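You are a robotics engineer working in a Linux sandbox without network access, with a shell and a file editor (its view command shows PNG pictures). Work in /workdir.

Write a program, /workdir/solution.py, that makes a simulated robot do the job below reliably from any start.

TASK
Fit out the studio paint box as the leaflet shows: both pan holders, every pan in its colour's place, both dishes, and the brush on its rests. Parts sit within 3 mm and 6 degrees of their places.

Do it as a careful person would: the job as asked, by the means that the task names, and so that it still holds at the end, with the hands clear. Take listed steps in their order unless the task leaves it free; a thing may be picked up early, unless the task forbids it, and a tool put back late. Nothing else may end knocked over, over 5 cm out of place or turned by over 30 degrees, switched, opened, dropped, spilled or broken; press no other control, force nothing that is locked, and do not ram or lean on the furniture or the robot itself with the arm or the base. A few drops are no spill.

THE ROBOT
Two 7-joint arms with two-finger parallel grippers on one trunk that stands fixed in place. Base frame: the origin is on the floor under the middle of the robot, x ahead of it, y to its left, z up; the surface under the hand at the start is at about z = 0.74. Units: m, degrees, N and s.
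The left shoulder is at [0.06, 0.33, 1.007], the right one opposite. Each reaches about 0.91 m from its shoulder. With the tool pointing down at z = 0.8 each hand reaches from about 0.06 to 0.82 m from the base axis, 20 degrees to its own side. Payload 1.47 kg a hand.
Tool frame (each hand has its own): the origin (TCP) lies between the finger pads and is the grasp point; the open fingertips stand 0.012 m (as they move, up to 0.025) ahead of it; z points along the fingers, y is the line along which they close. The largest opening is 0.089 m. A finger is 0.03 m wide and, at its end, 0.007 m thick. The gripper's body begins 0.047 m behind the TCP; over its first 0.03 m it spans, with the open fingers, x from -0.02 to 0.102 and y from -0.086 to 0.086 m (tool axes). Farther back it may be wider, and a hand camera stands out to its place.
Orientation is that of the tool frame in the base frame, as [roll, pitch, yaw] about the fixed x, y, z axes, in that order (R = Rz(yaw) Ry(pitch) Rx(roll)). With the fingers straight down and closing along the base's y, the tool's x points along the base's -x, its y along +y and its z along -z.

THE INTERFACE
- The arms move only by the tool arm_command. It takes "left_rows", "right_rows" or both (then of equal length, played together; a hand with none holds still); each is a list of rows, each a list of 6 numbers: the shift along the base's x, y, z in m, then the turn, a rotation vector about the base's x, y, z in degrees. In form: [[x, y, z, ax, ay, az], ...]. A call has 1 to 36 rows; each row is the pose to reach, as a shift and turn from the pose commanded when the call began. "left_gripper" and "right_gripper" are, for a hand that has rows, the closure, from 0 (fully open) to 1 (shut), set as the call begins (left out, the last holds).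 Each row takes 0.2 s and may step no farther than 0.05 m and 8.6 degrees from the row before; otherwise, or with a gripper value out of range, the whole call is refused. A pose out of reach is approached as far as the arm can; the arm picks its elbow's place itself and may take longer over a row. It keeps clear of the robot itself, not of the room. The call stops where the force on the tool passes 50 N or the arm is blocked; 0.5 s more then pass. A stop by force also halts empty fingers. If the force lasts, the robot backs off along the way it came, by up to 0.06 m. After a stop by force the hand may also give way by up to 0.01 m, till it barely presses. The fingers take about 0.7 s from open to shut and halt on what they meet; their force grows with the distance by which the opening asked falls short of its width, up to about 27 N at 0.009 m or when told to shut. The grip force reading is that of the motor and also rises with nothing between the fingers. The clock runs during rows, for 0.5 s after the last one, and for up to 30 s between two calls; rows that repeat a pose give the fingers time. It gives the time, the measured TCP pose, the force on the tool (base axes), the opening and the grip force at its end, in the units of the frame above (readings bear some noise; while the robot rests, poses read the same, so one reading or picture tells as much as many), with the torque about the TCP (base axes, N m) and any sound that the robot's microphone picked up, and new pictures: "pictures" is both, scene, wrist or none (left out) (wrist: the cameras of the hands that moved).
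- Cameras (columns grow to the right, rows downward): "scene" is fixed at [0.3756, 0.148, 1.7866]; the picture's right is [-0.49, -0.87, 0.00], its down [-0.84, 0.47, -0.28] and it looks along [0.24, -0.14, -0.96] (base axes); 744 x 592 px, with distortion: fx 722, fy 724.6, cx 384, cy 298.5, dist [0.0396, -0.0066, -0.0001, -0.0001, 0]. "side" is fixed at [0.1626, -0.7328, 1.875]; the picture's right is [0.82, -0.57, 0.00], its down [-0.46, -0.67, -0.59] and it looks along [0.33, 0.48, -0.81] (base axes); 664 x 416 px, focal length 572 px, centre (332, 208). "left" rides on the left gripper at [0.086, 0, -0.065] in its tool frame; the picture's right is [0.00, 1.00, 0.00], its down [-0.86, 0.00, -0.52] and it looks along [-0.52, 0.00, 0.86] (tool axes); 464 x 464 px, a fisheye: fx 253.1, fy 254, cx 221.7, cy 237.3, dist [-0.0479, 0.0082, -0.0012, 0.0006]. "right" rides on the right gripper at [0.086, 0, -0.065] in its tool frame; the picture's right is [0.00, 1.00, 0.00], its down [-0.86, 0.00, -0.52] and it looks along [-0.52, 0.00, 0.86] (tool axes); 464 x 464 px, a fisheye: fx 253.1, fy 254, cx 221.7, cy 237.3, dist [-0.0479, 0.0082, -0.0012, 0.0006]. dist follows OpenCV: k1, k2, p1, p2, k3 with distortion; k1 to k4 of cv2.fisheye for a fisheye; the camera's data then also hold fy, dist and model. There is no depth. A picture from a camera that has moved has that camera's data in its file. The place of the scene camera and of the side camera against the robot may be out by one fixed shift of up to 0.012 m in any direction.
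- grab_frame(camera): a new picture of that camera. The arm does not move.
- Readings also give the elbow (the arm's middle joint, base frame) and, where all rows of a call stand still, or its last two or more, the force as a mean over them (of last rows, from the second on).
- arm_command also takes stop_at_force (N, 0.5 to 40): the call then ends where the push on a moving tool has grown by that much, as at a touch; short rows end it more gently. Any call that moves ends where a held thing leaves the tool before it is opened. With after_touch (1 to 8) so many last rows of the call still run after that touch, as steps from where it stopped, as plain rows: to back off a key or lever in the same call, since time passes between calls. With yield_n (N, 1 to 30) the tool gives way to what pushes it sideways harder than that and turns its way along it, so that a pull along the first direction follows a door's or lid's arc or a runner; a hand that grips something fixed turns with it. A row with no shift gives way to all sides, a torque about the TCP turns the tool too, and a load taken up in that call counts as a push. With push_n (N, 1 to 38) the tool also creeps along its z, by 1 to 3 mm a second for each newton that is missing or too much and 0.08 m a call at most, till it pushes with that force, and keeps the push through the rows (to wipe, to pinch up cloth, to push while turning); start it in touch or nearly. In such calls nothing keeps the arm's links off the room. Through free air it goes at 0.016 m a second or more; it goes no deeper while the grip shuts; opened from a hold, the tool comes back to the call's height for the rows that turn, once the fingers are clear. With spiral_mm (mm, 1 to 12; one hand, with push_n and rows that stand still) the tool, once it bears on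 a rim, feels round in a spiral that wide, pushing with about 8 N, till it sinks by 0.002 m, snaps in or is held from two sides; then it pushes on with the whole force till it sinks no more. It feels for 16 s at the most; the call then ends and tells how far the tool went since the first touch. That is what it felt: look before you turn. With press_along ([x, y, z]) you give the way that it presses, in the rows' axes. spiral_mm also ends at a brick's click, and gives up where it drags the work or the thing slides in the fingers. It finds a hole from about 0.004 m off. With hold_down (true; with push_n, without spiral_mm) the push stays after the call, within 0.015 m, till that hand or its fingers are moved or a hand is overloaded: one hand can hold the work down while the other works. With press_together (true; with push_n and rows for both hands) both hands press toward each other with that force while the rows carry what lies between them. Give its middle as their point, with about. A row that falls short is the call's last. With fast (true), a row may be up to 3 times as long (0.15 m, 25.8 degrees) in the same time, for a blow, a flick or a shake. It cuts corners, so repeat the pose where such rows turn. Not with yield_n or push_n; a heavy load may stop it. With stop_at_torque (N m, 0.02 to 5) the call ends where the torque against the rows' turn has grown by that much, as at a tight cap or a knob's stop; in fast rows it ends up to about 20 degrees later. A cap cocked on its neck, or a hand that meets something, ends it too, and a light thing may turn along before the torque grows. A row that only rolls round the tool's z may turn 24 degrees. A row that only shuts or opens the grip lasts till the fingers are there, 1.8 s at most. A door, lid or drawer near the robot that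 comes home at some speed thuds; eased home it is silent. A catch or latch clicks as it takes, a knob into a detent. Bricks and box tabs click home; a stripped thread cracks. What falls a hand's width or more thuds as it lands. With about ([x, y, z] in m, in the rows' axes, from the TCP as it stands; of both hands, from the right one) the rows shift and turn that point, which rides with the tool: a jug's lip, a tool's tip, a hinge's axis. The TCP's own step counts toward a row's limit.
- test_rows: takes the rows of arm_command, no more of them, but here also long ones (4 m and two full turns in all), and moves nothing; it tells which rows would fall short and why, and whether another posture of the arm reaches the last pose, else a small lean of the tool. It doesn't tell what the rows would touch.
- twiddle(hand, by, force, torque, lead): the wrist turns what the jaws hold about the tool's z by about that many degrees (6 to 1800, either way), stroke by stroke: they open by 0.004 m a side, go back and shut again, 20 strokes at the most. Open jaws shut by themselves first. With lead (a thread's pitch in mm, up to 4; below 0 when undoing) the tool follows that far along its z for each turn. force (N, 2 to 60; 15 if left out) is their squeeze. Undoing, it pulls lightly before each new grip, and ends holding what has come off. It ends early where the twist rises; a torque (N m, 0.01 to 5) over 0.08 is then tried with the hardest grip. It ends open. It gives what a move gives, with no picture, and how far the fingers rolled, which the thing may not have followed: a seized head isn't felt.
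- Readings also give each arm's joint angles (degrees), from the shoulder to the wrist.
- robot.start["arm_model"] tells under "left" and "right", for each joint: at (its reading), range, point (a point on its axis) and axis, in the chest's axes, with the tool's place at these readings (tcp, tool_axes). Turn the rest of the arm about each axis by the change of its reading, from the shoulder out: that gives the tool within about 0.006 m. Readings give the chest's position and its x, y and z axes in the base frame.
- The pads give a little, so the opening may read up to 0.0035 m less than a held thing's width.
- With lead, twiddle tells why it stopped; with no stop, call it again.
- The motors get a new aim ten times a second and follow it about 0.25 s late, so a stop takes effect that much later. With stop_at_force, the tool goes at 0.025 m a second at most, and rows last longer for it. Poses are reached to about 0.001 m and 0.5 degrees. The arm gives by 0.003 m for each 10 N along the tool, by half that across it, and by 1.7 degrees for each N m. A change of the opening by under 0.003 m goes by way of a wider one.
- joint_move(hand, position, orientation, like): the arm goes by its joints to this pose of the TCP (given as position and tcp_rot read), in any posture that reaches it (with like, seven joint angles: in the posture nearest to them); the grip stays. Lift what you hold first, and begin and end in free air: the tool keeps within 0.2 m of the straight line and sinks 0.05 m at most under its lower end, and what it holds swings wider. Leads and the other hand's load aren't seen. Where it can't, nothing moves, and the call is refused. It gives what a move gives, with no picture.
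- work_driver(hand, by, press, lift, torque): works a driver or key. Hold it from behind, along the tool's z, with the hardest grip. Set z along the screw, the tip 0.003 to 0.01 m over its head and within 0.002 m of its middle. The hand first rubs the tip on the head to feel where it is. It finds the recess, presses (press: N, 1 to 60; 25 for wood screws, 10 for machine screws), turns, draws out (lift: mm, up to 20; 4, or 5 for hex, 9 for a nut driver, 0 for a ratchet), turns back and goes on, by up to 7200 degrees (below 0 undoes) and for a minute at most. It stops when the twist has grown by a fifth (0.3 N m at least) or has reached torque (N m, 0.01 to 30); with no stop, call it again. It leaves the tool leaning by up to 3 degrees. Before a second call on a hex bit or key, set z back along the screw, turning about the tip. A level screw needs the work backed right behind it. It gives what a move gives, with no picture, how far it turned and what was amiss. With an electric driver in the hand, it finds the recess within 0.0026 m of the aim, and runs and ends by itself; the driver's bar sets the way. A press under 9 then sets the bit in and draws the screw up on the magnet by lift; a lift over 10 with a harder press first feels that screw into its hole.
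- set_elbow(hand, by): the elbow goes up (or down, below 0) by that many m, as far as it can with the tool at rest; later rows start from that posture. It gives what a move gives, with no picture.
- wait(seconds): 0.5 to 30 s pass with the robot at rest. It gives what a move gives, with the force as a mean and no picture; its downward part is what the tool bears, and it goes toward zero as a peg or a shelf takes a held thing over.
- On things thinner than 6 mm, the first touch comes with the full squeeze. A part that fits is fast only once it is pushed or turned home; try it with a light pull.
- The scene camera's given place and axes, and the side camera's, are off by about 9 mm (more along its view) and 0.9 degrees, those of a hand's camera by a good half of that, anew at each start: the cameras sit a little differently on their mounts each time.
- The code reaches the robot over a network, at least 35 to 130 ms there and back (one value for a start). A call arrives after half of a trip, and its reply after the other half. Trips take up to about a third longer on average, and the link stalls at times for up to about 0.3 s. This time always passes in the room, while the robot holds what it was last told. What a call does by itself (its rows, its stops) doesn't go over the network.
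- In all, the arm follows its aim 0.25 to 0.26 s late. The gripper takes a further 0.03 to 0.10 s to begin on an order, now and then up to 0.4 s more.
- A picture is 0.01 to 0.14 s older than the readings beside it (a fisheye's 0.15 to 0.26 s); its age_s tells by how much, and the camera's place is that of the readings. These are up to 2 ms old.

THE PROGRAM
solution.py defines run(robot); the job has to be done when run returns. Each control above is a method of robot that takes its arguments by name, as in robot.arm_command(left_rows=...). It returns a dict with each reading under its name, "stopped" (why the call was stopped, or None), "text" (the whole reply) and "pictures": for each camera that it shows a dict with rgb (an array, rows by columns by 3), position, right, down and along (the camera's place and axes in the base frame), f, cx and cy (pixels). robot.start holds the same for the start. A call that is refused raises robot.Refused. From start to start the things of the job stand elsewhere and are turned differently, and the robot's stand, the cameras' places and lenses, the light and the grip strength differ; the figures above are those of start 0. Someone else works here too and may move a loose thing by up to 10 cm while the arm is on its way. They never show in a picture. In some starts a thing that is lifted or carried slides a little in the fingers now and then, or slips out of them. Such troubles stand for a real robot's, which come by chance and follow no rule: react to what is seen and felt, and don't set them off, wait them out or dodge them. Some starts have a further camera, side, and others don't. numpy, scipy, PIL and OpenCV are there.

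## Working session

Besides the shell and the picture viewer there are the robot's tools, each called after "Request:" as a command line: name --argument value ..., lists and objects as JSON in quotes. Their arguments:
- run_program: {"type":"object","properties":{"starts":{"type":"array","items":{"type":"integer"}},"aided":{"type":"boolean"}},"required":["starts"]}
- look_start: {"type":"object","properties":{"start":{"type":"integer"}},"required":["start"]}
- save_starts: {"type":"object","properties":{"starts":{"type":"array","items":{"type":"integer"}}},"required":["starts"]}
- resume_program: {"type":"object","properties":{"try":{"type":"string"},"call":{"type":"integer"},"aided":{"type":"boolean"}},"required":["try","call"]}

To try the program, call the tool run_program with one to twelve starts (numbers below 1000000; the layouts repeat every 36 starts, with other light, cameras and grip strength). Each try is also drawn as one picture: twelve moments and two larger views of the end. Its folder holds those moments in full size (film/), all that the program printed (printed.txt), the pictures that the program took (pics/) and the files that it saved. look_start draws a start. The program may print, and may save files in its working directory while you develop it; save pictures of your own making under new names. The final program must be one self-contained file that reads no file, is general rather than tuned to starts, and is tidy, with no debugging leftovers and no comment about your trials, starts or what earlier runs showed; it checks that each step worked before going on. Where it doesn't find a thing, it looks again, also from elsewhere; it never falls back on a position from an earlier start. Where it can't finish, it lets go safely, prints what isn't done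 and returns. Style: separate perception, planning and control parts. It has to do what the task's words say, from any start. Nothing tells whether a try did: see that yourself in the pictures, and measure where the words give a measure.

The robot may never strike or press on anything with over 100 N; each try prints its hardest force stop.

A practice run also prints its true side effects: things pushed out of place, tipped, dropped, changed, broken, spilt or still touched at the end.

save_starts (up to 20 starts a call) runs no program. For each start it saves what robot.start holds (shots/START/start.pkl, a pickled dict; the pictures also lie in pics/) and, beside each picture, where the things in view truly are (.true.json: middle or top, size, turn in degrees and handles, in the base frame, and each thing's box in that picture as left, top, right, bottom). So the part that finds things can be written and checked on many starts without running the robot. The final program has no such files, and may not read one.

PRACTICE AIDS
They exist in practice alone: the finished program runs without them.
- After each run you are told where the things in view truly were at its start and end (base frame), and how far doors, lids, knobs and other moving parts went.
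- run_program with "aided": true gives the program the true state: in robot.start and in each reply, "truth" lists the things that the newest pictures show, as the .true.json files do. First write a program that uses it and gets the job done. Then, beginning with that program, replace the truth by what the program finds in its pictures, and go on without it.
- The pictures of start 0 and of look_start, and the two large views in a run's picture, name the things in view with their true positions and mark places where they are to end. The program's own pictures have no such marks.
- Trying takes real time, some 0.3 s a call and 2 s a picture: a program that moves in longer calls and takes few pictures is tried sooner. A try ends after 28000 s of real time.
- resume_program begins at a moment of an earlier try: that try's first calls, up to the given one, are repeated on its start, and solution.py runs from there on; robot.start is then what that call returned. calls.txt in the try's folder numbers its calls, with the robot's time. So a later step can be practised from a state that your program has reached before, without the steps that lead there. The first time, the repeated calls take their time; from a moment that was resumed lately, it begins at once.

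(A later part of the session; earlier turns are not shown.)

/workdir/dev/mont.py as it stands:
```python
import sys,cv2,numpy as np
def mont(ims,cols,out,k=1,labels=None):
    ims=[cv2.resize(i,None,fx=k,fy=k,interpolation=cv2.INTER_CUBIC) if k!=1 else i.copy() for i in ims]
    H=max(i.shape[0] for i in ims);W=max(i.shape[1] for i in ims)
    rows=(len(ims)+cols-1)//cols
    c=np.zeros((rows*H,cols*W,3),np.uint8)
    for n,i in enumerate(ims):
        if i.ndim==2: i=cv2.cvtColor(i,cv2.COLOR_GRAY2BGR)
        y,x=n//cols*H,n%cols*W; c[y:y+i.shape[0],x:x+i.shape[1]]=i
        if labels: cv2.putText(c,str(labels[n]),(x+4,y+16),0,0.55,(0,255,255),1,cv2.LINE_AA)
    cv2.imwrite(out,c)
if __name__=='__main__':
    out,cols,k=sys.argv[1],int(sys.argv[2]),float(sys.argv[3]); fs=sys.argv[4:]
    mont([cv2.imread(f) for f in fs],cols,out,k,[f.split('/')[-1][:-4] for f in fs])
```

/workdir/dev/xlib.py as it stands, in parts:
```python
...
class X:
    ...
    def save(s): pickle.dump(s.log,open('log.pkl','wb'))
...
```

```bash
cd /workdir/runs/005_start1; head -52 printed.txt | cut -c1-200 | sed 's/ F \[.*\] / /'; ls pics/*.png | tr '\n' ' '
```

```text
jm right [-0.3  0.3 -0.4] [5.6, -43.9, -33.0, 145.6, -22.8, 74.5, 16.7] 3.8 None
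jm left [ 0.1  0.2 -0.2] [21.4, -2.1, 9.1, 122.2, 0.2, 60.0, 0.3] 7.6 None
box0 left err [-0.4 -0.2  0.6] [-0.12  0.19 -0.1 ] q [24.9, 15.4, 11.4, 115.0, -3.6, 50.1, 8.2] w 0.0888 None t 9.0 1.8s
box1 left err [ 0.4  0.8 -0.1] [-0.09 -0.35 -0.  ] q [29.2, 13.7, 5.3, 117.3, -1.8, 48.8, 55.6] w 0.0888 None t 11.2 1.6s
box2 left err [ 0.2 -0.6 -0.6] [-0.18  0.38 -0.05] q [39.9, 14.4, -0.4, 115.5, -11.0, 54.1, 116.3] w 0.0888 None t 13.5 1.5s
box3 left err [-1.9 -0.3  0.5] [-0.05 -0.12  0.25] q [46.7, 5.5, 2.0, 133.5, -47.6, 39.5, 106.0] w 0.0888 None t 15.7 1.6s
box4 left err [ 1.3 -1.  -0.2] [-0.08 -0.3  -0.25] q [34.0, 5.5, -8.0, 145.0, -78.2, -2.8, 74.8] w 0.0888 None t 18.1 1.7s
box5 left err [-0.1  0.5  0.3] [0.02 0.44 0.15] q [-62.9, 47.1, 85.1, 139.6, -46.1, 27.8, -25.7] w 0.0888 None t 20.7 1.8s
box6 left err [ 0.6  0.7 -0.4] [ 0.03 -0.28 -0.27] q [-37.7, 51.4, 83.2, 115.3, -46.6, 64.9, -65.1] w 0.0888 None t 22.9 2.0s
box7 left err [ 0.5 -0.  -0.3] [-0.08 -0.11  0.07] q [0.4, 44.3, 59.8, 90.6, -43.5, 83.5, -11.0] w 0.0888 None t 25.9 2.0s
box8 left err [-0.6 -0.7  0.6] [ 0.3  -0.06  0.02] q [-0.7, 45.8, 52.1, 82.1, -30.7, 83.9, 24.2] w 0.0888 None t 28.9 2.9s
boxn0 left err [ 0.3 -0.8 -0.6] [-0.21  0.23  0.05] q [-27.0, 29.0, 57.9, 122.3, -40.0, 37.5, 26.7] w 0.0888 None t 30.5 1.3s
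boxn1 left err [ 0.5  2.  -0.3] [-0.2  -0.35 -0.  ] q [-67.6, 12.4, 103.5, 148.6, -29.8, 26.8, 30.9] w 0.0888 None t 32.3 1.4s
boxn2 left err [ 0.4 -0.5 -0.1] [-0.29  0.4  -0.22] q [-20.1, 32.5, 53.4, 108.9, -19.1, 65.6, 41.5] w 0.0888 None t 34.1 1.8s
free left err [-2.9 -0.4  0.2] [ 0.2 -0.2  0.1] q [-40.5, -31.9, 39.9, 161.4, 27.2, 47.3, -24.2] w 0.0888 None t 36.4 1.1s
(1, 0, 0) [ 0.4  0.  -0.1] [-179.8, -0.2, 0.3] 37.2
(0, 1, 0) [1.5 0.2 0.1] [-179.8, -0.2, 0.3] 38.0
(0, 0, -1) [ 0.8  0.1 -0.3] [-179.8, -0.2, 0.3] 38.8
(-0.5, 0.5, 0) [0.9 0.4 0.2] [-179.9, -0.2, 0.4] 39.6
(0.3, 0, 0) [0.8 0.4 0.4] [-179.8, -0.2, 0.3] 40.4
(0, -0.3, 0) [0.7 0.7 0.4] [-179.8, -0.2, 0.3] 41.2
(0, 0, 0) [0.7 0.7 0.4] [-179.8, -0.2, 0.3] 42.1
(0, 0, -10) [0.7 0.8 1.3] [-179.8, -0.2, 0.3] 42.9
(0, 0, 10) [-0.3 -0.6  1.3] [-179.8, -0.2, 0.3] 43.7
(0, 0, -30) [ 0.3 -0.   0.4] [-179.9, -0.1, 0.3] 44.5
(0, 0, 30) [2.2 1.  0.5] [-179.8, -0.4, 0.3] 45.3
(30, 0, 0) [2.4 1.  0.6] [-179.9, -0.1, 0.3] 46.3
(-30, 0, 0) [3.2 0.4 0.8] [-179.8, -0.3, 0.3] 47.1
(2, 2, 0) [2.3 0.4 0.5] [-179.8, -0.2, 0.3] 47.9
g0.00 left err [-1.2 -0.3 -0.1] [ 0.1 -0.  -0.2] q [-47.0, -14.4, 48.9, 164.6, 24.0, 27.1, -20.9] w 0.0888 None t 49.7 1.3s
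touch left err [ 0.9 -0.7 12.5] [ 0.1 -0.  -0.2] q [-54.5, -4.4, 53.7, 165.0, 11.3, 17.9, -11.9] w 0.0888 stopped in row 16 (left hand): the force on the tool changed by as much as 
   z [0.3509, 0.3493, 0.7525] 0.0888 0.1 stopped in row 16 (left hand): the force on the tool changed by as much as was asked; the commanded pose now lies on the row's line, as far along as the tool g
g0.30 left err [-0.6  0.9  0.5] [-0.  -0.   0.3] q [-47.3, -14.5, 48.9, 164.4, 24.1, 27.3, -20.7] w 0.062 None t 55.1 1.2s
touch left err [-0.6  0.4 20.6] [-0.  -0.   0.3] q [-51.6, -7.9, 52.1, 165.0, 17.7, 20.7, -16.0] w 0.062 stopped in row 12 (left hand): the force on the tool changed by as much as w
   z [0.3494, 0.3504, 0.7606] 0.062 0.0 stopped in row 12 (left hand): the force on the tool changed by as much as was asked; the commanded pose now lies on the row's line, as far along as the tool go
g0.50 left err [0.6 0.8 0.4] [ 0.  -0.  -0.2] q [-47.2, -14.0, 48.6, 164.2, 23.5, 27.2, -20.9] w 0.0445 None t 59.7 1.2s
touch left err [-0.1 -0.6 23.6] [ 0.  -0.  -0.2] q [-50.3, -8.8, 51.2, 164.9, 18.7, 21.7, -17.1] w 0.0445 stopped in row 10 (left hand): the force on the tool changed by as much as
   z [0.3499, 0.3494, 0.7636] 0.0445 0.1 stopped in row 10 (left hand): the force on the tool changed by as much as was asked; the commanded pose now lies on the row's line, as far along as the tool g
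g0.65 left err [ 0.3  0.2 -0.3] [ 0.  -0.  -0.2] q [-46.8, -13.8, 48.4, 164.3, 23.3, 26.9, -20.6] w 0.0305 None t 64.0 1.5s
touch left err [-0.6  0.1 25. ] [-0.   0.1  0.3] q [-49.7, -9.2, 50.6, 164.9, 19.2, 22.2, -17.1] w 0.0305 stopped in row 10 (left hand): the force on the tool changed by as much as 
   z [0.3494, 0.3501, 0.765] 0.0305 0.1 stopped in row 10 (left hand): the force on the tool changed by as much as was asked; the commanded pose now lies on the row's line, as far along as the tool go
g0.80 left err [ 0.4 -0.3 -0.4] [-0.1  0.1 -0.2] q [-46.6, -13.7, 48.1, 164.3, 23.0, 27.0, -20.3] w 0.0179 None t 68.2 1.2s
touch left err [ 0.3 -0.5 25.5] [-0.1  0.2 -0.3] q [-49.5, -9.0, 50.2, 164.6, 18.6, 22.5, -17.1] w 0.0179 stopped in row 8 (left hand): the force on the tool changed by as much as 
   z [0.3503, 0.3495, 0.7655] 0.0179 0.1 stopped in row 8 (left hand): the force on the tool changed by as much as was asked; the commanded pose now lies on the row's line, as far along as the tool go
g1.00 left err [ 0.5  1.  -0.7] [ 0.  -0.3  0.1] q [-46.2, -13.7, 47.6, 164.6, 23.2, 26.4, -20.2] w 0.0 None t 72.1 1.2s
touch left err [ 0.3 -0.1 24.4] [ 0.  -0.2  0.1] q [-49.0, -8.9, 49.9, 165.0, 18.7, 21.6, -16.9] w 0.0 stopped in row 10 (left hand): the force on the tool changed by as much as was 
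   z [0.3503, 0.3499, 0.7644] 0.0 23.1 stopped in row 10 (left hand): the force on the tool changed by as much as was asked; the commanded pose now lies on the row's line, as far along as the tool got
time_s: 74.7
left_position: [0.3503, 0.3499, 0.7644]
left_tcp_rot: [-180.0, -0.2, 0.1]
left_ft_force: [0.1, 0.6, 1.0]
left_moment: [0.01, -0.02, -0.01]
pics/000_left.png pics/000_right.png pics/000_scene.png pics/000_side.png pics/004_left.png pics/005_left.png pics/006_left.png pics/008_left.png pics/009_left.png pics/010_left.png pics/012_left.png pics/013_left.png pics/015_left.png pics/016_left.png pics/017_left.png pics/019_left.png pics/037_left.png pics/040_left.png pics/043_left.png pics/046_left.png pics/048_left.png pics/051_left.png pics/055_left.png pics/056_left.png pics/058_left.png pics/059_left.png pics/060_left.png pics/070_right.png pics/072_right.png pics/075_right.png pics/077_right.png pics/079_right.png pics/083_right.png pics/084_right.png pics/086_right.png pics/087_right.png pics/088_right.png pics/090_right.png 
```

```bash
cd /workdir/runs/005_start1/pics; python3 /workdir/dev/mont.py /workdir/v/a.png 4 1 017_left.png 019_left.png 046_left.png 056_left.png 058_left.png 070_right.png 072_right.png 075_right.png 077_right.png 084_right.png 086_right.png 090_right.png
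```

```text
(no output)
```

View /workdir/v/a.png

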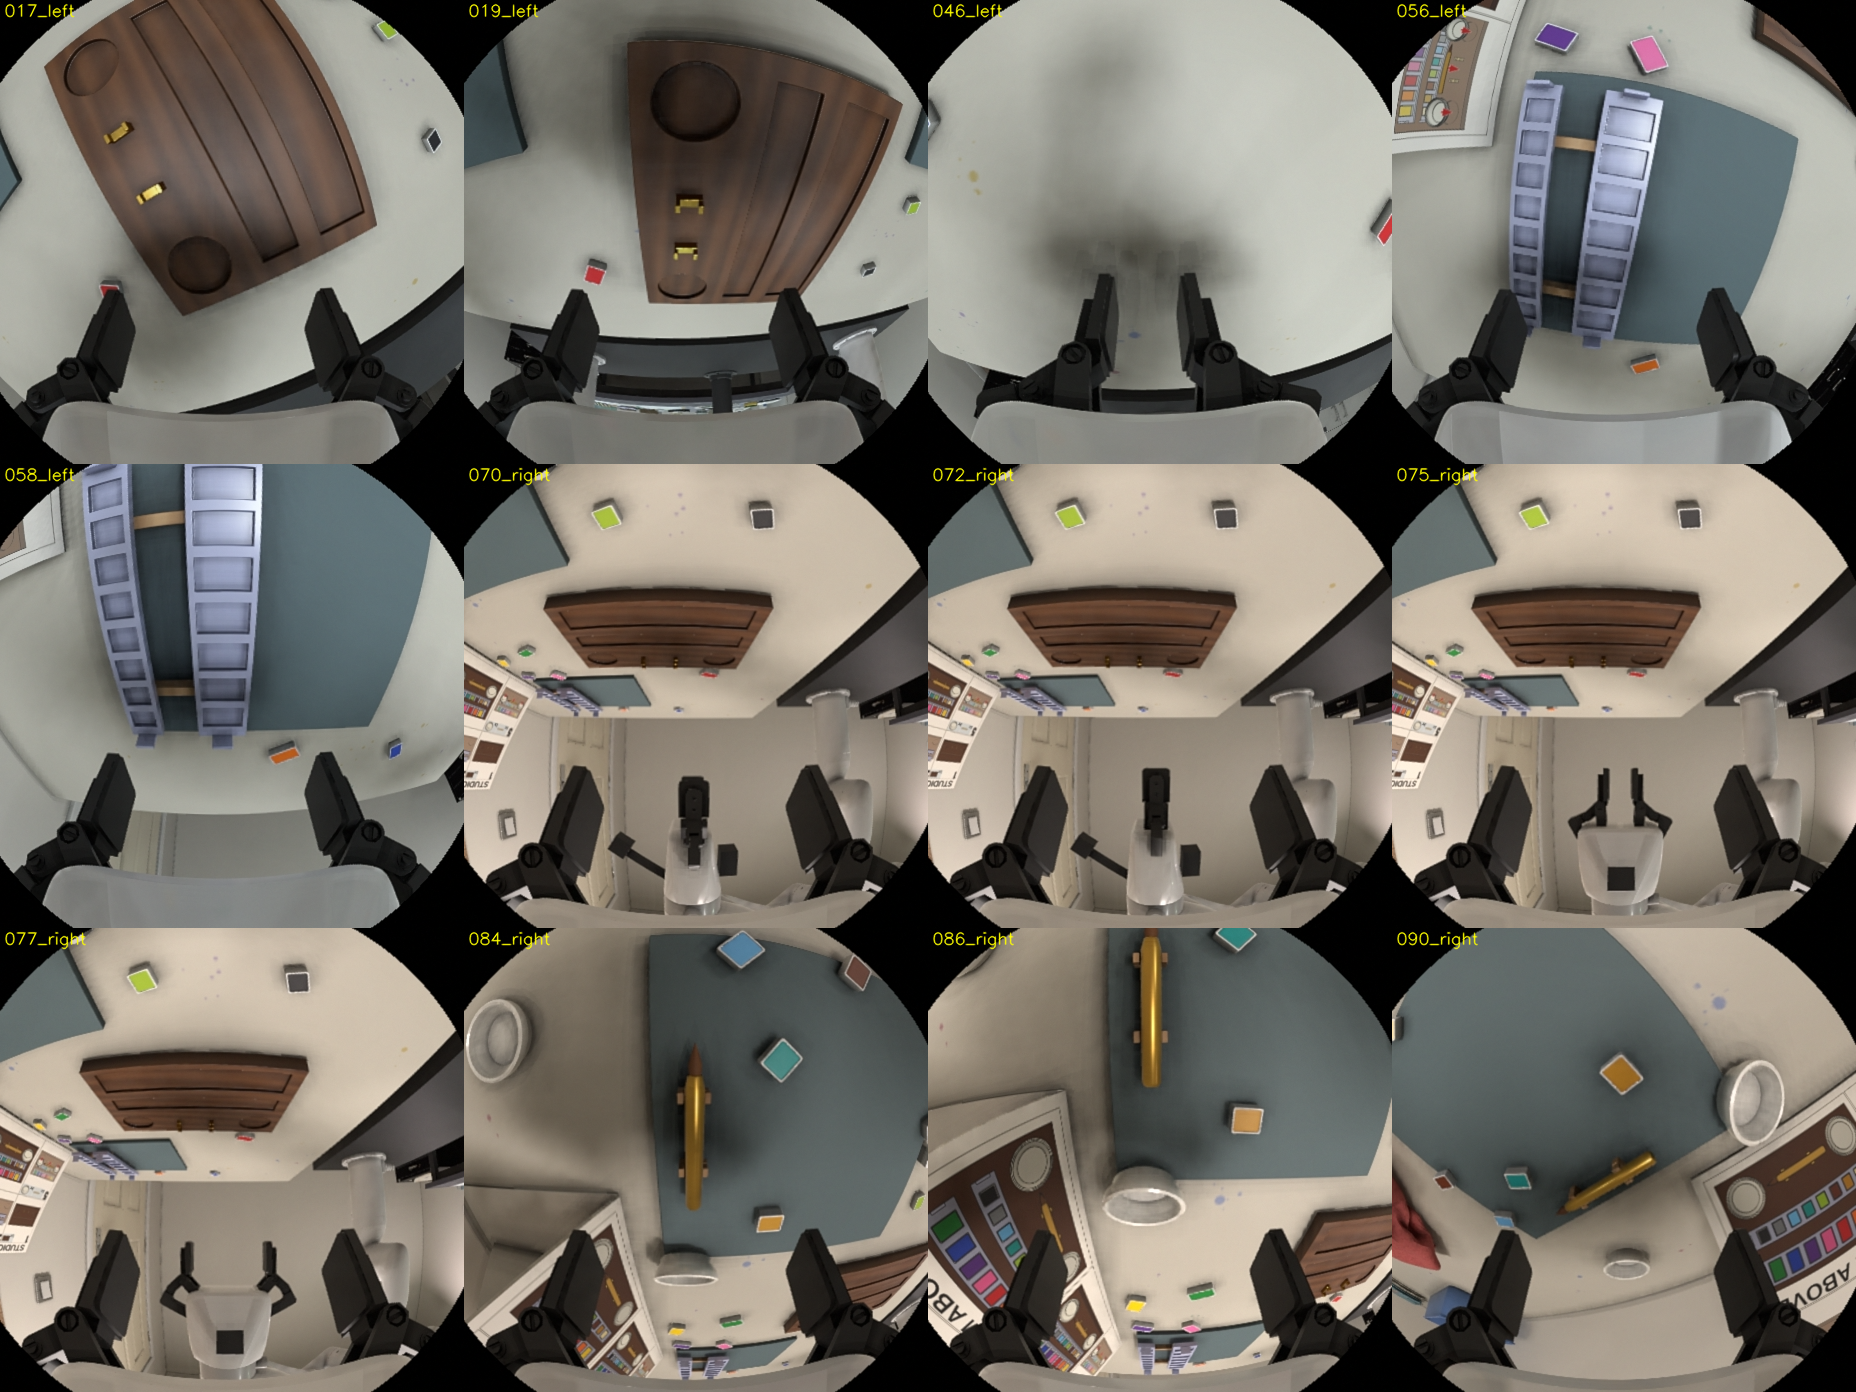

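```bash
cd /workdir; cat > dev/vlib.py <<'E'
import numpy as np, cv2, pickle
from scipy.spatial.transform import Rotation as Rot
from scipy.optimize import least_squares
def rv(v): return Rot.from_rotvec(v).as_matrix()
def Rz(d): return Rot.from_euler('z',d,degrees=True).as_matrix()
class View:
    def __init__(s,pic,rep=None,hand=None,tag=''):
        s.rgb=pic['rgb']; s.img=s.rgb.astype(np.float32); s.tag=tag; s.hand=hand
        R=np.array([pic['right'],pic['down'],pic['along']]).T; u,_,vt=np.linalg.svd(R); s.R0=u@vt; s.p0=np.array(pic['position'])
        s.R,s.p=s.R0,s.p0
        s.f=np.array([pic['f'],pic.get('fy',pic['f'])]); s.c=np.array([pic['cx'],pic['cy']]); s.k=np.array(pic.get('dist',[0]*5)); s.fish=pic.get('model')=='fisheye'
        if rep is not None and hand+'_position' in rep:
            s.tp=np.array(rep[hand+'_position']); s.tR=Rot.from_euler('xyz',rep[hand+'_tcp_rot'],degrees=True).as_matrix(); s.w=rep[hand+'_gripper_width']
    def corr(s,d):
        s.R=s.R0@rv(d[3:6]); s.p=s.p0+s.R0@d[:3]
    def proj(s,P):
        q=(np.asarray(P)-s.p)@s.R; r=np.hypot(q[...,0],q[...,1])+1e-12
        if s.fish:
            t=np.arctan2(r,q[...,2]); t2=t*t; k=s.k
            g=t*(1+t2*(k[0]+t2*(k[1]+t2*(k[2]+t2*k[3]))))/r
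        else:
            r2=(r/q[...,2])**2; g=(1+r2*(s.k[0]+r2*s.k[1]))/q[...,2]
        return q[...,:2]*g[...,None]*s.f+s.c
    def ray(s,uv):
        m=(np.asarray(uv,float)-s.c)/s.f; d=np.hypot(m[...,0],m[...,1])+1e-12; t=d.copy(); k=s.k
        for _ in range(8):
            t2=t*t; t=d/(1+t2*(k[0]+t2*(k[1]+t2*(k[2]+t2*k[3]))))
        return np.concatenate([m*(np.sin(t)/d)[...,None],np.cos(t)[...,None]],-1)@s.R.T
    def hit(s,uv,z):
        d=s.ray(uv); return s.p+d*((z-s.p[2])/d[...,2])[...,None]
    def sample(s,uv,cubic=False):
        uv=np.asarray(uv,np.float32); return cv2.remap(s.img,uv[...,0],uv[...,1],cv2.INTER_CUBIC if cubic else cv2.INTER_LINEAR)
    def plane(s,o,ex,ey,nx,ny,res):
        a,b=np.meshgrid((np.arange(nx)-nx/2+.5)*res,(np.arange(ny)-ny/2+.5)*res)
        return s.sample(s.proj(np.array(o)+a[...,None]*np.array(ex)-b[...,None]*np.array(ey)),True)
def load(path,hand):
    out=[]; last=None
    for tag,r in pickle.load(open(path,'rb')):
        if hand+'_position' in r: last=r
        if hand in r.get('pictures',{}): out.append(View(r['pictures'][hand],last,hand,tag))
    return out
def bgr(a,gain=1): return np.clip(a*gain,0,255).astype(np.uint8)[:,:,::-1].copy()
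def seg(a,b,n,m=0.08):
    t=np.linspace(m,1-m,n)[:,None]; a,b=np.array(a,float),np.array(b,float); return a+(b-a)*t,np.tile((b-a)/np.linalg.norm(b-a),(n,1))
def cat(l): return np.vstack([a for a,b in l]),np.vstack([b for a,b in l])
def search(v,P,T,rng,pol=None):
    uv=v.proj(P); t=v.proj(P+T*1e-4)-uv; t/=np.linalg.norm(t,axis=1)[:,None]; n=np.c_[-t[:,1],t[:,0]]
    s=np.arange(-rng-1,rng+1.01,0.25)
    prof=sum(v.sample(uv[:,None]+n[:,None]*s[None,:,None]+t[:,None]*k,True) for k in(-1.5,-0.5,0.5,1.5))/4
    g=np.linalg.norm(prof[:,4:]-prof[:,:-4],axis=2); sc=s[2:-2]
    i=np.argmax(g[:,1:-1]*np.exp(-0.5*(sc[1:-1]/(rng*1.2))**2),1)+1; r=np.arange(len(P))
    a,b,c=g[r,i-1],g[r,i],g[r,i+1]; off=sc[i]+0.25*np.clip(0.5*(a-c)/(a-2*b+c-1e-9),-1,1)
    ok=(uv[:,1]<275)|((uv[:,1]<370)&(abs(uv[:,0]-v.c[0])<60)); ok&=(uv.min(1)>6)&(uv.max(1)<457)&(np.linalg.norm(uv-v.c,axis=1)<245)&(b>4)&(i>1)&(i<len(sc)-2)
    return uv+n*off[:,None],n,ok,b
E
cat > dev/m1.py <<'E'
import sys; sys.path.insert(0,'/workdir/dev')
from vlib import *; from mont import mont
V=[v for v in load('runs/005_start1/log.pkl','left') if v.tag.startswith('box')]
def model(x):
    c=[(-.116,-.084),(.116,-.084),(.116,.084),(-.116,.084)]
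    P,T=cat([seg(c[i]+(0,),c[(i+1)%4]+(0,),30) for i in range(4)])
    N=np.c_[T[:,1],-T[:,0],T[:,2]]
    R=Rz(x[3]); return P@R.T+x[:3],T@R.T,N@R.T
for mode in ['given','tcp']:
    if mode=='tcp':
        Rc=np.mean([v.tR.T@v.R0 for v in V],0); u,_,vt=np.linalg.svd(Rc); Rc=u@vt; pc=np.mean([v.tR.T@(v.p0-v.tp) for v in V],0)
        for v in V: v.R0=v.tR@Rc; v.p0=v.tp+v.tR@pc
    x=np.r_[0.462,0.038,0.756,177,np.zeros(6)]
    for rng in [14,10,6,3,2,2]:
        obs=[]; P,T,N=model(x)
        for v in V:
            v.corr(x[4:]); q,n,ok,b=search(v,P,T,rng); ok&=(np.sum((v.p-P)*N,1)<0); obs.append((q,n,ok))
        def res(x,sep=False):
            P=model(x)[0]; o=[]
            for v,(q,n,ok) in zip(V,obs):
                v.corr(x[4:]); o.append(np.sum((v.proj(P)-q)*n,1)[ok])
            return o if sep else np.concatenate(o)
        x=least_squares(res,x,loss='soft_l1',f_scale=0.3,x_scale=[1e-3]*3+[.1]+[1e-3]*3+[2e-3]*3).x
    print(mode,np.round(x[:3]*1000,2),round(x[3],2),np.round(x[4:7]*1000,2),np.round(np.degrees(x[7:]),2),[round(float(np.std(r)),2) for r in res(x,True)])
    if mode=='given': np.save('dev/cal5L.npy',x); 
R=Rz(x[3])
mont([bgr(V[i].plane(x[:3],R[:,0],R[:,1],1000,760,0.00025),1.8) for i in (3,5)],2,'v/a.png',0.9)
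E
python3 dev/m1.py
```

```text
given [461.13  38.74 757.28] 176.73 [ 1.32 -1.71 -4.61] [-0.3   0.25  0.43] [0.24, 0.3, 0.2, 0.3, 1.32, 0.36, 0.26, 0.19, 0.13, 0.45, 0.29, 1.51]
tcp [461.01  38.07 757.57] 176.81 [ 1.6  -1.41 -5.06] [-0.23  0.29  0.37] [0.14, 0.33, 0.4, 0.17, 1.32, 0.17, 0.29, 0.15, 0.18, 0.5, 0.36, 1.44]
```

View /workdir/v/a.png

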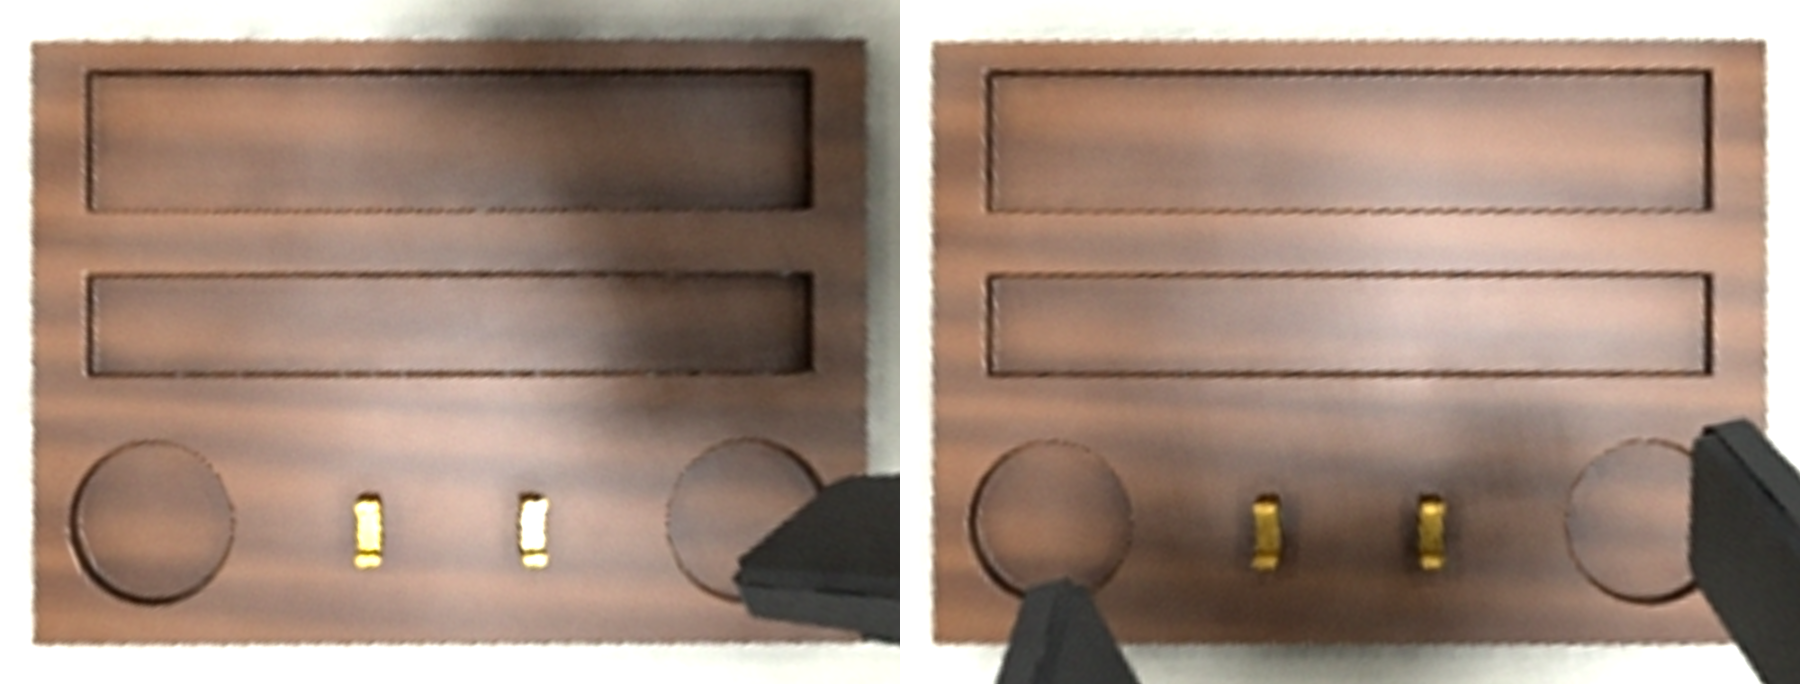

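```bash
cd /workdir; cat >> dev/vlib.py <<'E'
def search2(v,P,T,N,rng,sign=1):
    """N: 3D direction toward the darker side"""
    uv=v.proj(P); t=v.proj(P+T*1e-4)-uv; t/=np.linalg.norm(t,axis=1)[:,None]; n=np.c_[-t[:,1],t[:,0]]
    n*=np.sign(np.sum(n*(v.proj(P+N*1e-4)-uv),1))[:,None]
    s=np.arange(-rng-1,rng+1.01,0.25)
    prof=(sum(v.sample(uv[:,None]+n[:,None]*s[None,:,None]+t[:,None]*k,True) for k in(-1.5,-0.5,0.5,1.5))/4).mean(2)
    g=-(prof[:,4:]-prof[:,:-4])*np.reshape(sign,(-1,1)); sc=s[2:-2]
    i=np.argmax(g[:,1:-1]*np.exp(-0.5*(sc[1:-1]/(rng*1.2))**2),1)+1; r=np.arange(len(P))
    a,b,c=g[r,i-1],g[r,i],g[r,i+1]; off=sc[i]+0.25*np.clip(0.5*(a-c)/(a-2*b+c-1e-9),-1,1)
    ok=(uv[:,1]<275)|((uv[:,1]<370)&(abs(uv[:,0]-v.c[0])<60)); ok&=(uv.min(1)>6)&(uv.max(1)<457)&(np.linalg.norm(uv-v.c,axis=1)<245)&(b>3)&(i>1)&(i<len(sc)-2)
    return uv+n*off[:,None],n,ok,b
def rect(cx,cy,w,h,z,nx,ny,m=0.08):
    c=[(cx-w/2,cy-h/2,z),(cx+w/2,cy-h/2,z),(cx+w/2,cy+h/2,z),(cx-w/2,cy+h/2,z)]
    P,T=cat([seg(c[i],c[(i+1)%4],(nx,ny)[i%2],m) for i in range(4)]); return P,T,np.c_[-T[:,1],T[:,0],T[:,2]]
def circ(cx,cy,r,z,n):
    a=np.arange(n)*2*np.pi/n; u=np.c_[np.cos(a),np.sin(a),0*a]; return np.array([cx,cy,z])+r*u,np.c_[-u[:,1],u[:,0],0*a],-u
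def fit(V,model,x0,rngs,cal=None,fixed=()):
    """model(d)-> list of (P,T,N,sign,vis) in world mm; N inward normal; vis 1: only where N faces camera, -1 away, 0 all"""
    keys=[k for k in x0 if k not in fixed]; d=dict(x0)
    def geo(d):
        m=model(d); return [np.vstack([e[i] for e in m]) for i in range(3)]+[np.concatenate([np.full(len(e[0]),e[i]) for e in m]) for i in(3,4)]
    def setcal(d):
        for v in V: v.corr(np.r_[[d['c'+k]*1e-3 for k in 'xyz'],np.radians([d['r'+k] for k in 'xyz'])] if cal is None else cal)
    for rng in rngs:
        P,T,N,S,Vi=geo(d); setcal(d); obs=[]
        for v in V:
            q,n,ok,b=search2(v,P*1e-3,T,N,rng,S); w=v.p-P*1e-3; f=np.sum(w*N,1)/np.linalg.norm(w,axis=1)
            ok&=(Vi==0)|((Vi>0)&(f>0.3))|((Vi<0)&(f<-0.02)); obs.append((q,n,ok))
        def res(x,sep=False):
            d.update(zip(keys,x)); P=geo(d)[0]*1e-3; setcal(d)
            o=[np.sum((v.proj(P)-q)*n,1)[ok] for v,(q,n,ok) in zip(V,obs)]
            return o if sep else np.concatenate(o)
        x=least_squares(res,[d[k] for k in keys],loss='cauchy',f_scale=0.3).x; r=res(x,True)
    print({k:round(float(v),2) for k,v in d.items()}); print([(len(e),round(float(np.median(abs(e))*1.48),2)) for e in r if len(e)])
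    return d
def place(m,o,yaw):
    R=Rz(yaw); return [(e[0]@R.T+o,e[1]@R.T,e[2]@R.T)+tuple(e[3:]) for e in m]
E
cat > dev/m2.py <<'E'
import sys; sys.path.insert(0,'/workdir/dev')
from vlib import *; from mont import mont
A=load('runs/005_start1/log.pkl','left')
V=[v for v in A if v.tag.startswith('box') and v.tag not in('box4',)]
def box(d):
    m=[rect(0,0,d['L'],d['W'],0,30,24)+(1,1)]
    m[0]=m[0][:3]+(1,0); 
    P,T,N=rect(0,0,d['L'],d['W'],0,30,24); m=[(P,T,-N,-1,-1),(P+[0,0,-d['H']],T,-N,-1,1)]
    for k in 'fh':
        m+=[rect(0,d['y'+k],d['sl'],d['w'+k],0,24,5)+(1,0), rect(0,d['y'+k],d['sl'],d['w'+k],-d['dep'],24,5)+(-1,1)]
    for s in(-1,1): m+=[circ(s*d['sx'],d['sy'],d['sr'],0,32)+(1,0),circ(s*d['sx'],d['sy'],d['sr'],-d['sdep'],32)+(-1,1)]
    return place(m,[d['x'],d['y'],d['z']],d['a'])
d=dict(x=461.1,y=38.7,z=757.3,a=176.7,L=232,W=168,H=17,yf=56,yh=5,sl=201.5,wf=39.5,wh=28.5,dep=4,sx=82.5,sy=-50,sr=22.8,sdep=4,cx=1.3,cy=-1.7,cz=-4.6,rx=-.3,ry=.25,rz=.43)
d=fit(V,box,d,[3,2,1.5,1.5])
cal=np.r_[[d['c'+k]*1e-3 for k in 'xyz'],np.radians([d['r'+k] for k in 'xyz'])]; np.save('dev/cal5L.npy',cal)
H=[v for v in A if v.tag[0]=='h']
def holder(n):
  def f(d):
    P,T,N=rect(0,0,d['L'],d['W'],0,30,1,0.1); k=abs(T[:,0])>.5; P,T,N=P[k],T[k],-N[k]
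    m=[(P,T,N,1,0),(P+[0,0,-d['H']],T,N,1,1)]
    for i in range(n):
        c=(i-(n-1)/2)*d['pitch']; m+=[rect(c,0,d['pw'],d['pl'],0,4,5,.2)+(1,0),rect(c,0,d['pw'],d['pl'],-d['dep'],4,5,.2)+(-1,1)]
    return place(m,[d['x'],d['y'],d['z']],d['a'])
  return f
f=fit(H,holder(7),dict(x=677.5,y=312.5,z=767,a=-90,L=200,W=38,H=7,pitch=26,pw=20.5,pl=31.5,dep=4),[3,2,1.5,1.5],cal,['L'])
h=fit(H,holder(8),dict(x=739.5,y=312.5,z=767,a=-90,L=200,W=27,H=7,pitch=22.7,pw=17.5,pl=20.5,dep=4),[3,2,1.5,1.5],cal,['L'])
R=Rz(d['a']); o=np.array([d['x'],d['y'],d['z']])*1e-3
ims=[bgr(H[i].plane([0.709,0.312,f['z']*1e-3],[0,-1,0],[1,0,0],920,480,0.00025)) for i in (0,3)]
v=V[-1]; ims+=[bgr(v.plane(o+R@[s*0.0225,-0.05,0],R[:,1],[0,0,1],920,480,0.00005),1.6) for s in(-1,1)]
mont(ims,2,'v/a.png',0.9)
E
python3 dev/m2.py
```

```text
{'x': 461.38, 'y': 38.63, 'z': 757.32, 'a': 176.94, 'L': 232.31, 'W': 168.55, 'H': 14.15, 'yf': 56.0, 'yh': 5.0, 'sl': 202.04, 'wf': 40.0, 'wh': 29.06, 'dep': 3.83, 'sx': 83.13, 'sy': -50.16, 'sr': 22.96, 'sdep': 4.4, 'cx': 1.4, 'cy': -1.86, 'cz': -5.14, 'rx': -0.32, 'ry': 0.26, 'rz': 0.21}
[(301, 0.51), (286, 0.36), (316, 0.24), (273, 0.33), (267, 0.45), (307, 0.35), (323, 0.26), (294, 0.37), (163, 0.47), (304, 0.25), (171, 2.13)]
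{'x': 677.75, 'y': 312.78, 'z': 765.11, 'a': -89.84, 'L': 200.0, 'W': 38.61, 'H': -15143123.02, 'pitch': 26.62, 'pw': 20.54, 'pl': 31.68, 'dep': 3.52}
[(184, 0.31), (206, 0.52), (201, 0.29), (203, 0.48), (206, 0.63)]
{'x': 740.31, 'y': 313.03, 'z': 765.69, 'a': -89.86, 'L': 200.0, 'W': 27.25, 'H': 6.86, 'pitch': 23.27, 'pw': 17.35, 'pl': 20.32, 'dep': 3.98}
[(213, 0.59), (191, 0.38), (265, 0.49), (224, 0.37), (182, 0.38)]
```

View /workdir/v/a.png

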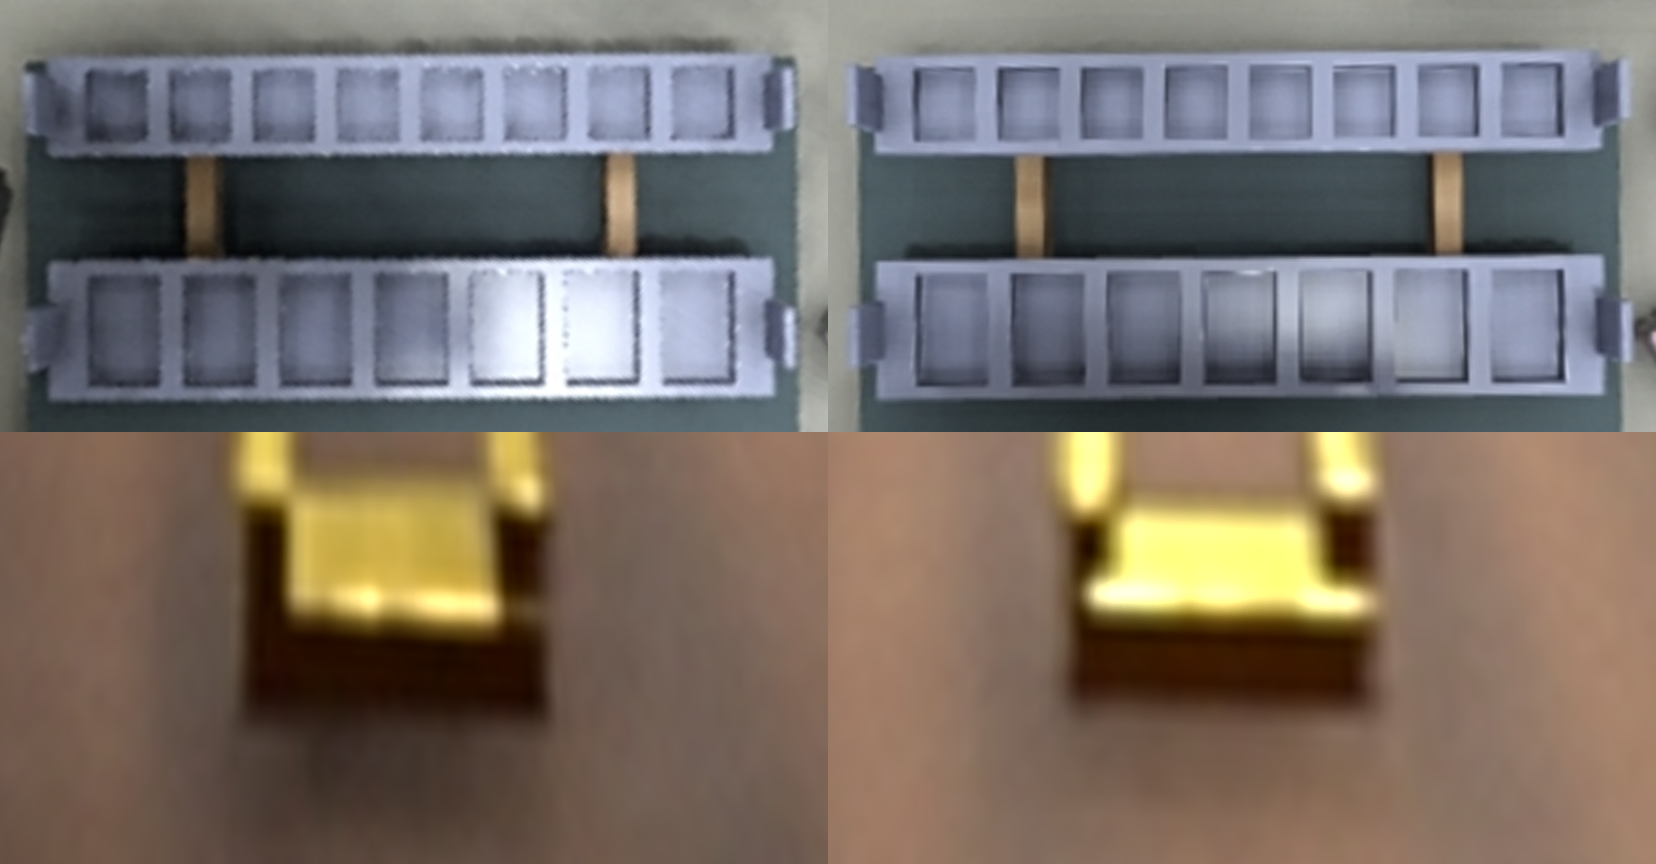

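```bash
cd /workdir
cat > dev/m3.py <<'E'
import sys; sys.path.insert(0,'/workdir/dev')
from vlib import *; from mont import mont
A=load('runs/005_start1/log.pkl','right')
G=[v for v in A if v.tag.startswith('grip')]
ims=[]
for i in (1,2,3):
    im=bgr(G[i].plane([0.42,0.08,0.93+0.06],[1,0,0],[0,0,1],600,520,0.0004),1.8)
    for k in range(-120,121,20):
        x=int(300+k/0.4); cv2.line(im,(x,0),(x,520),(0,255,255) if k==0 else (0,140,0),1); cv2.putText(im,str(k),(x+2,12),0,0.35,(0,0,255))
    for k in range(-40,161,20):
        y=int(260-(k-60)/0.4); cv2.line(im,(0,y),(600,y),(0,255,255) if k==0 else (0,140,0),1); cv2.putText(im,str(k),(2,y-2),0,0.35,(0,0,255))
    ims.append(im)
mont(ims,3,'v/a.png')
# leaflet plane from features in scene+side pictures is too coarse; use wrist views
L=load('runs/004_start0/log.pkl','left')
print([v.tag for v in L])
E
python3 dev/m3.py
```

```text
['start', 'box0', 'box1', 'box2', 'box3', 'box4', 'box5', 'box6', 'up', 'hold0', 'hold1', 'hold2', 'leaf', '']
```

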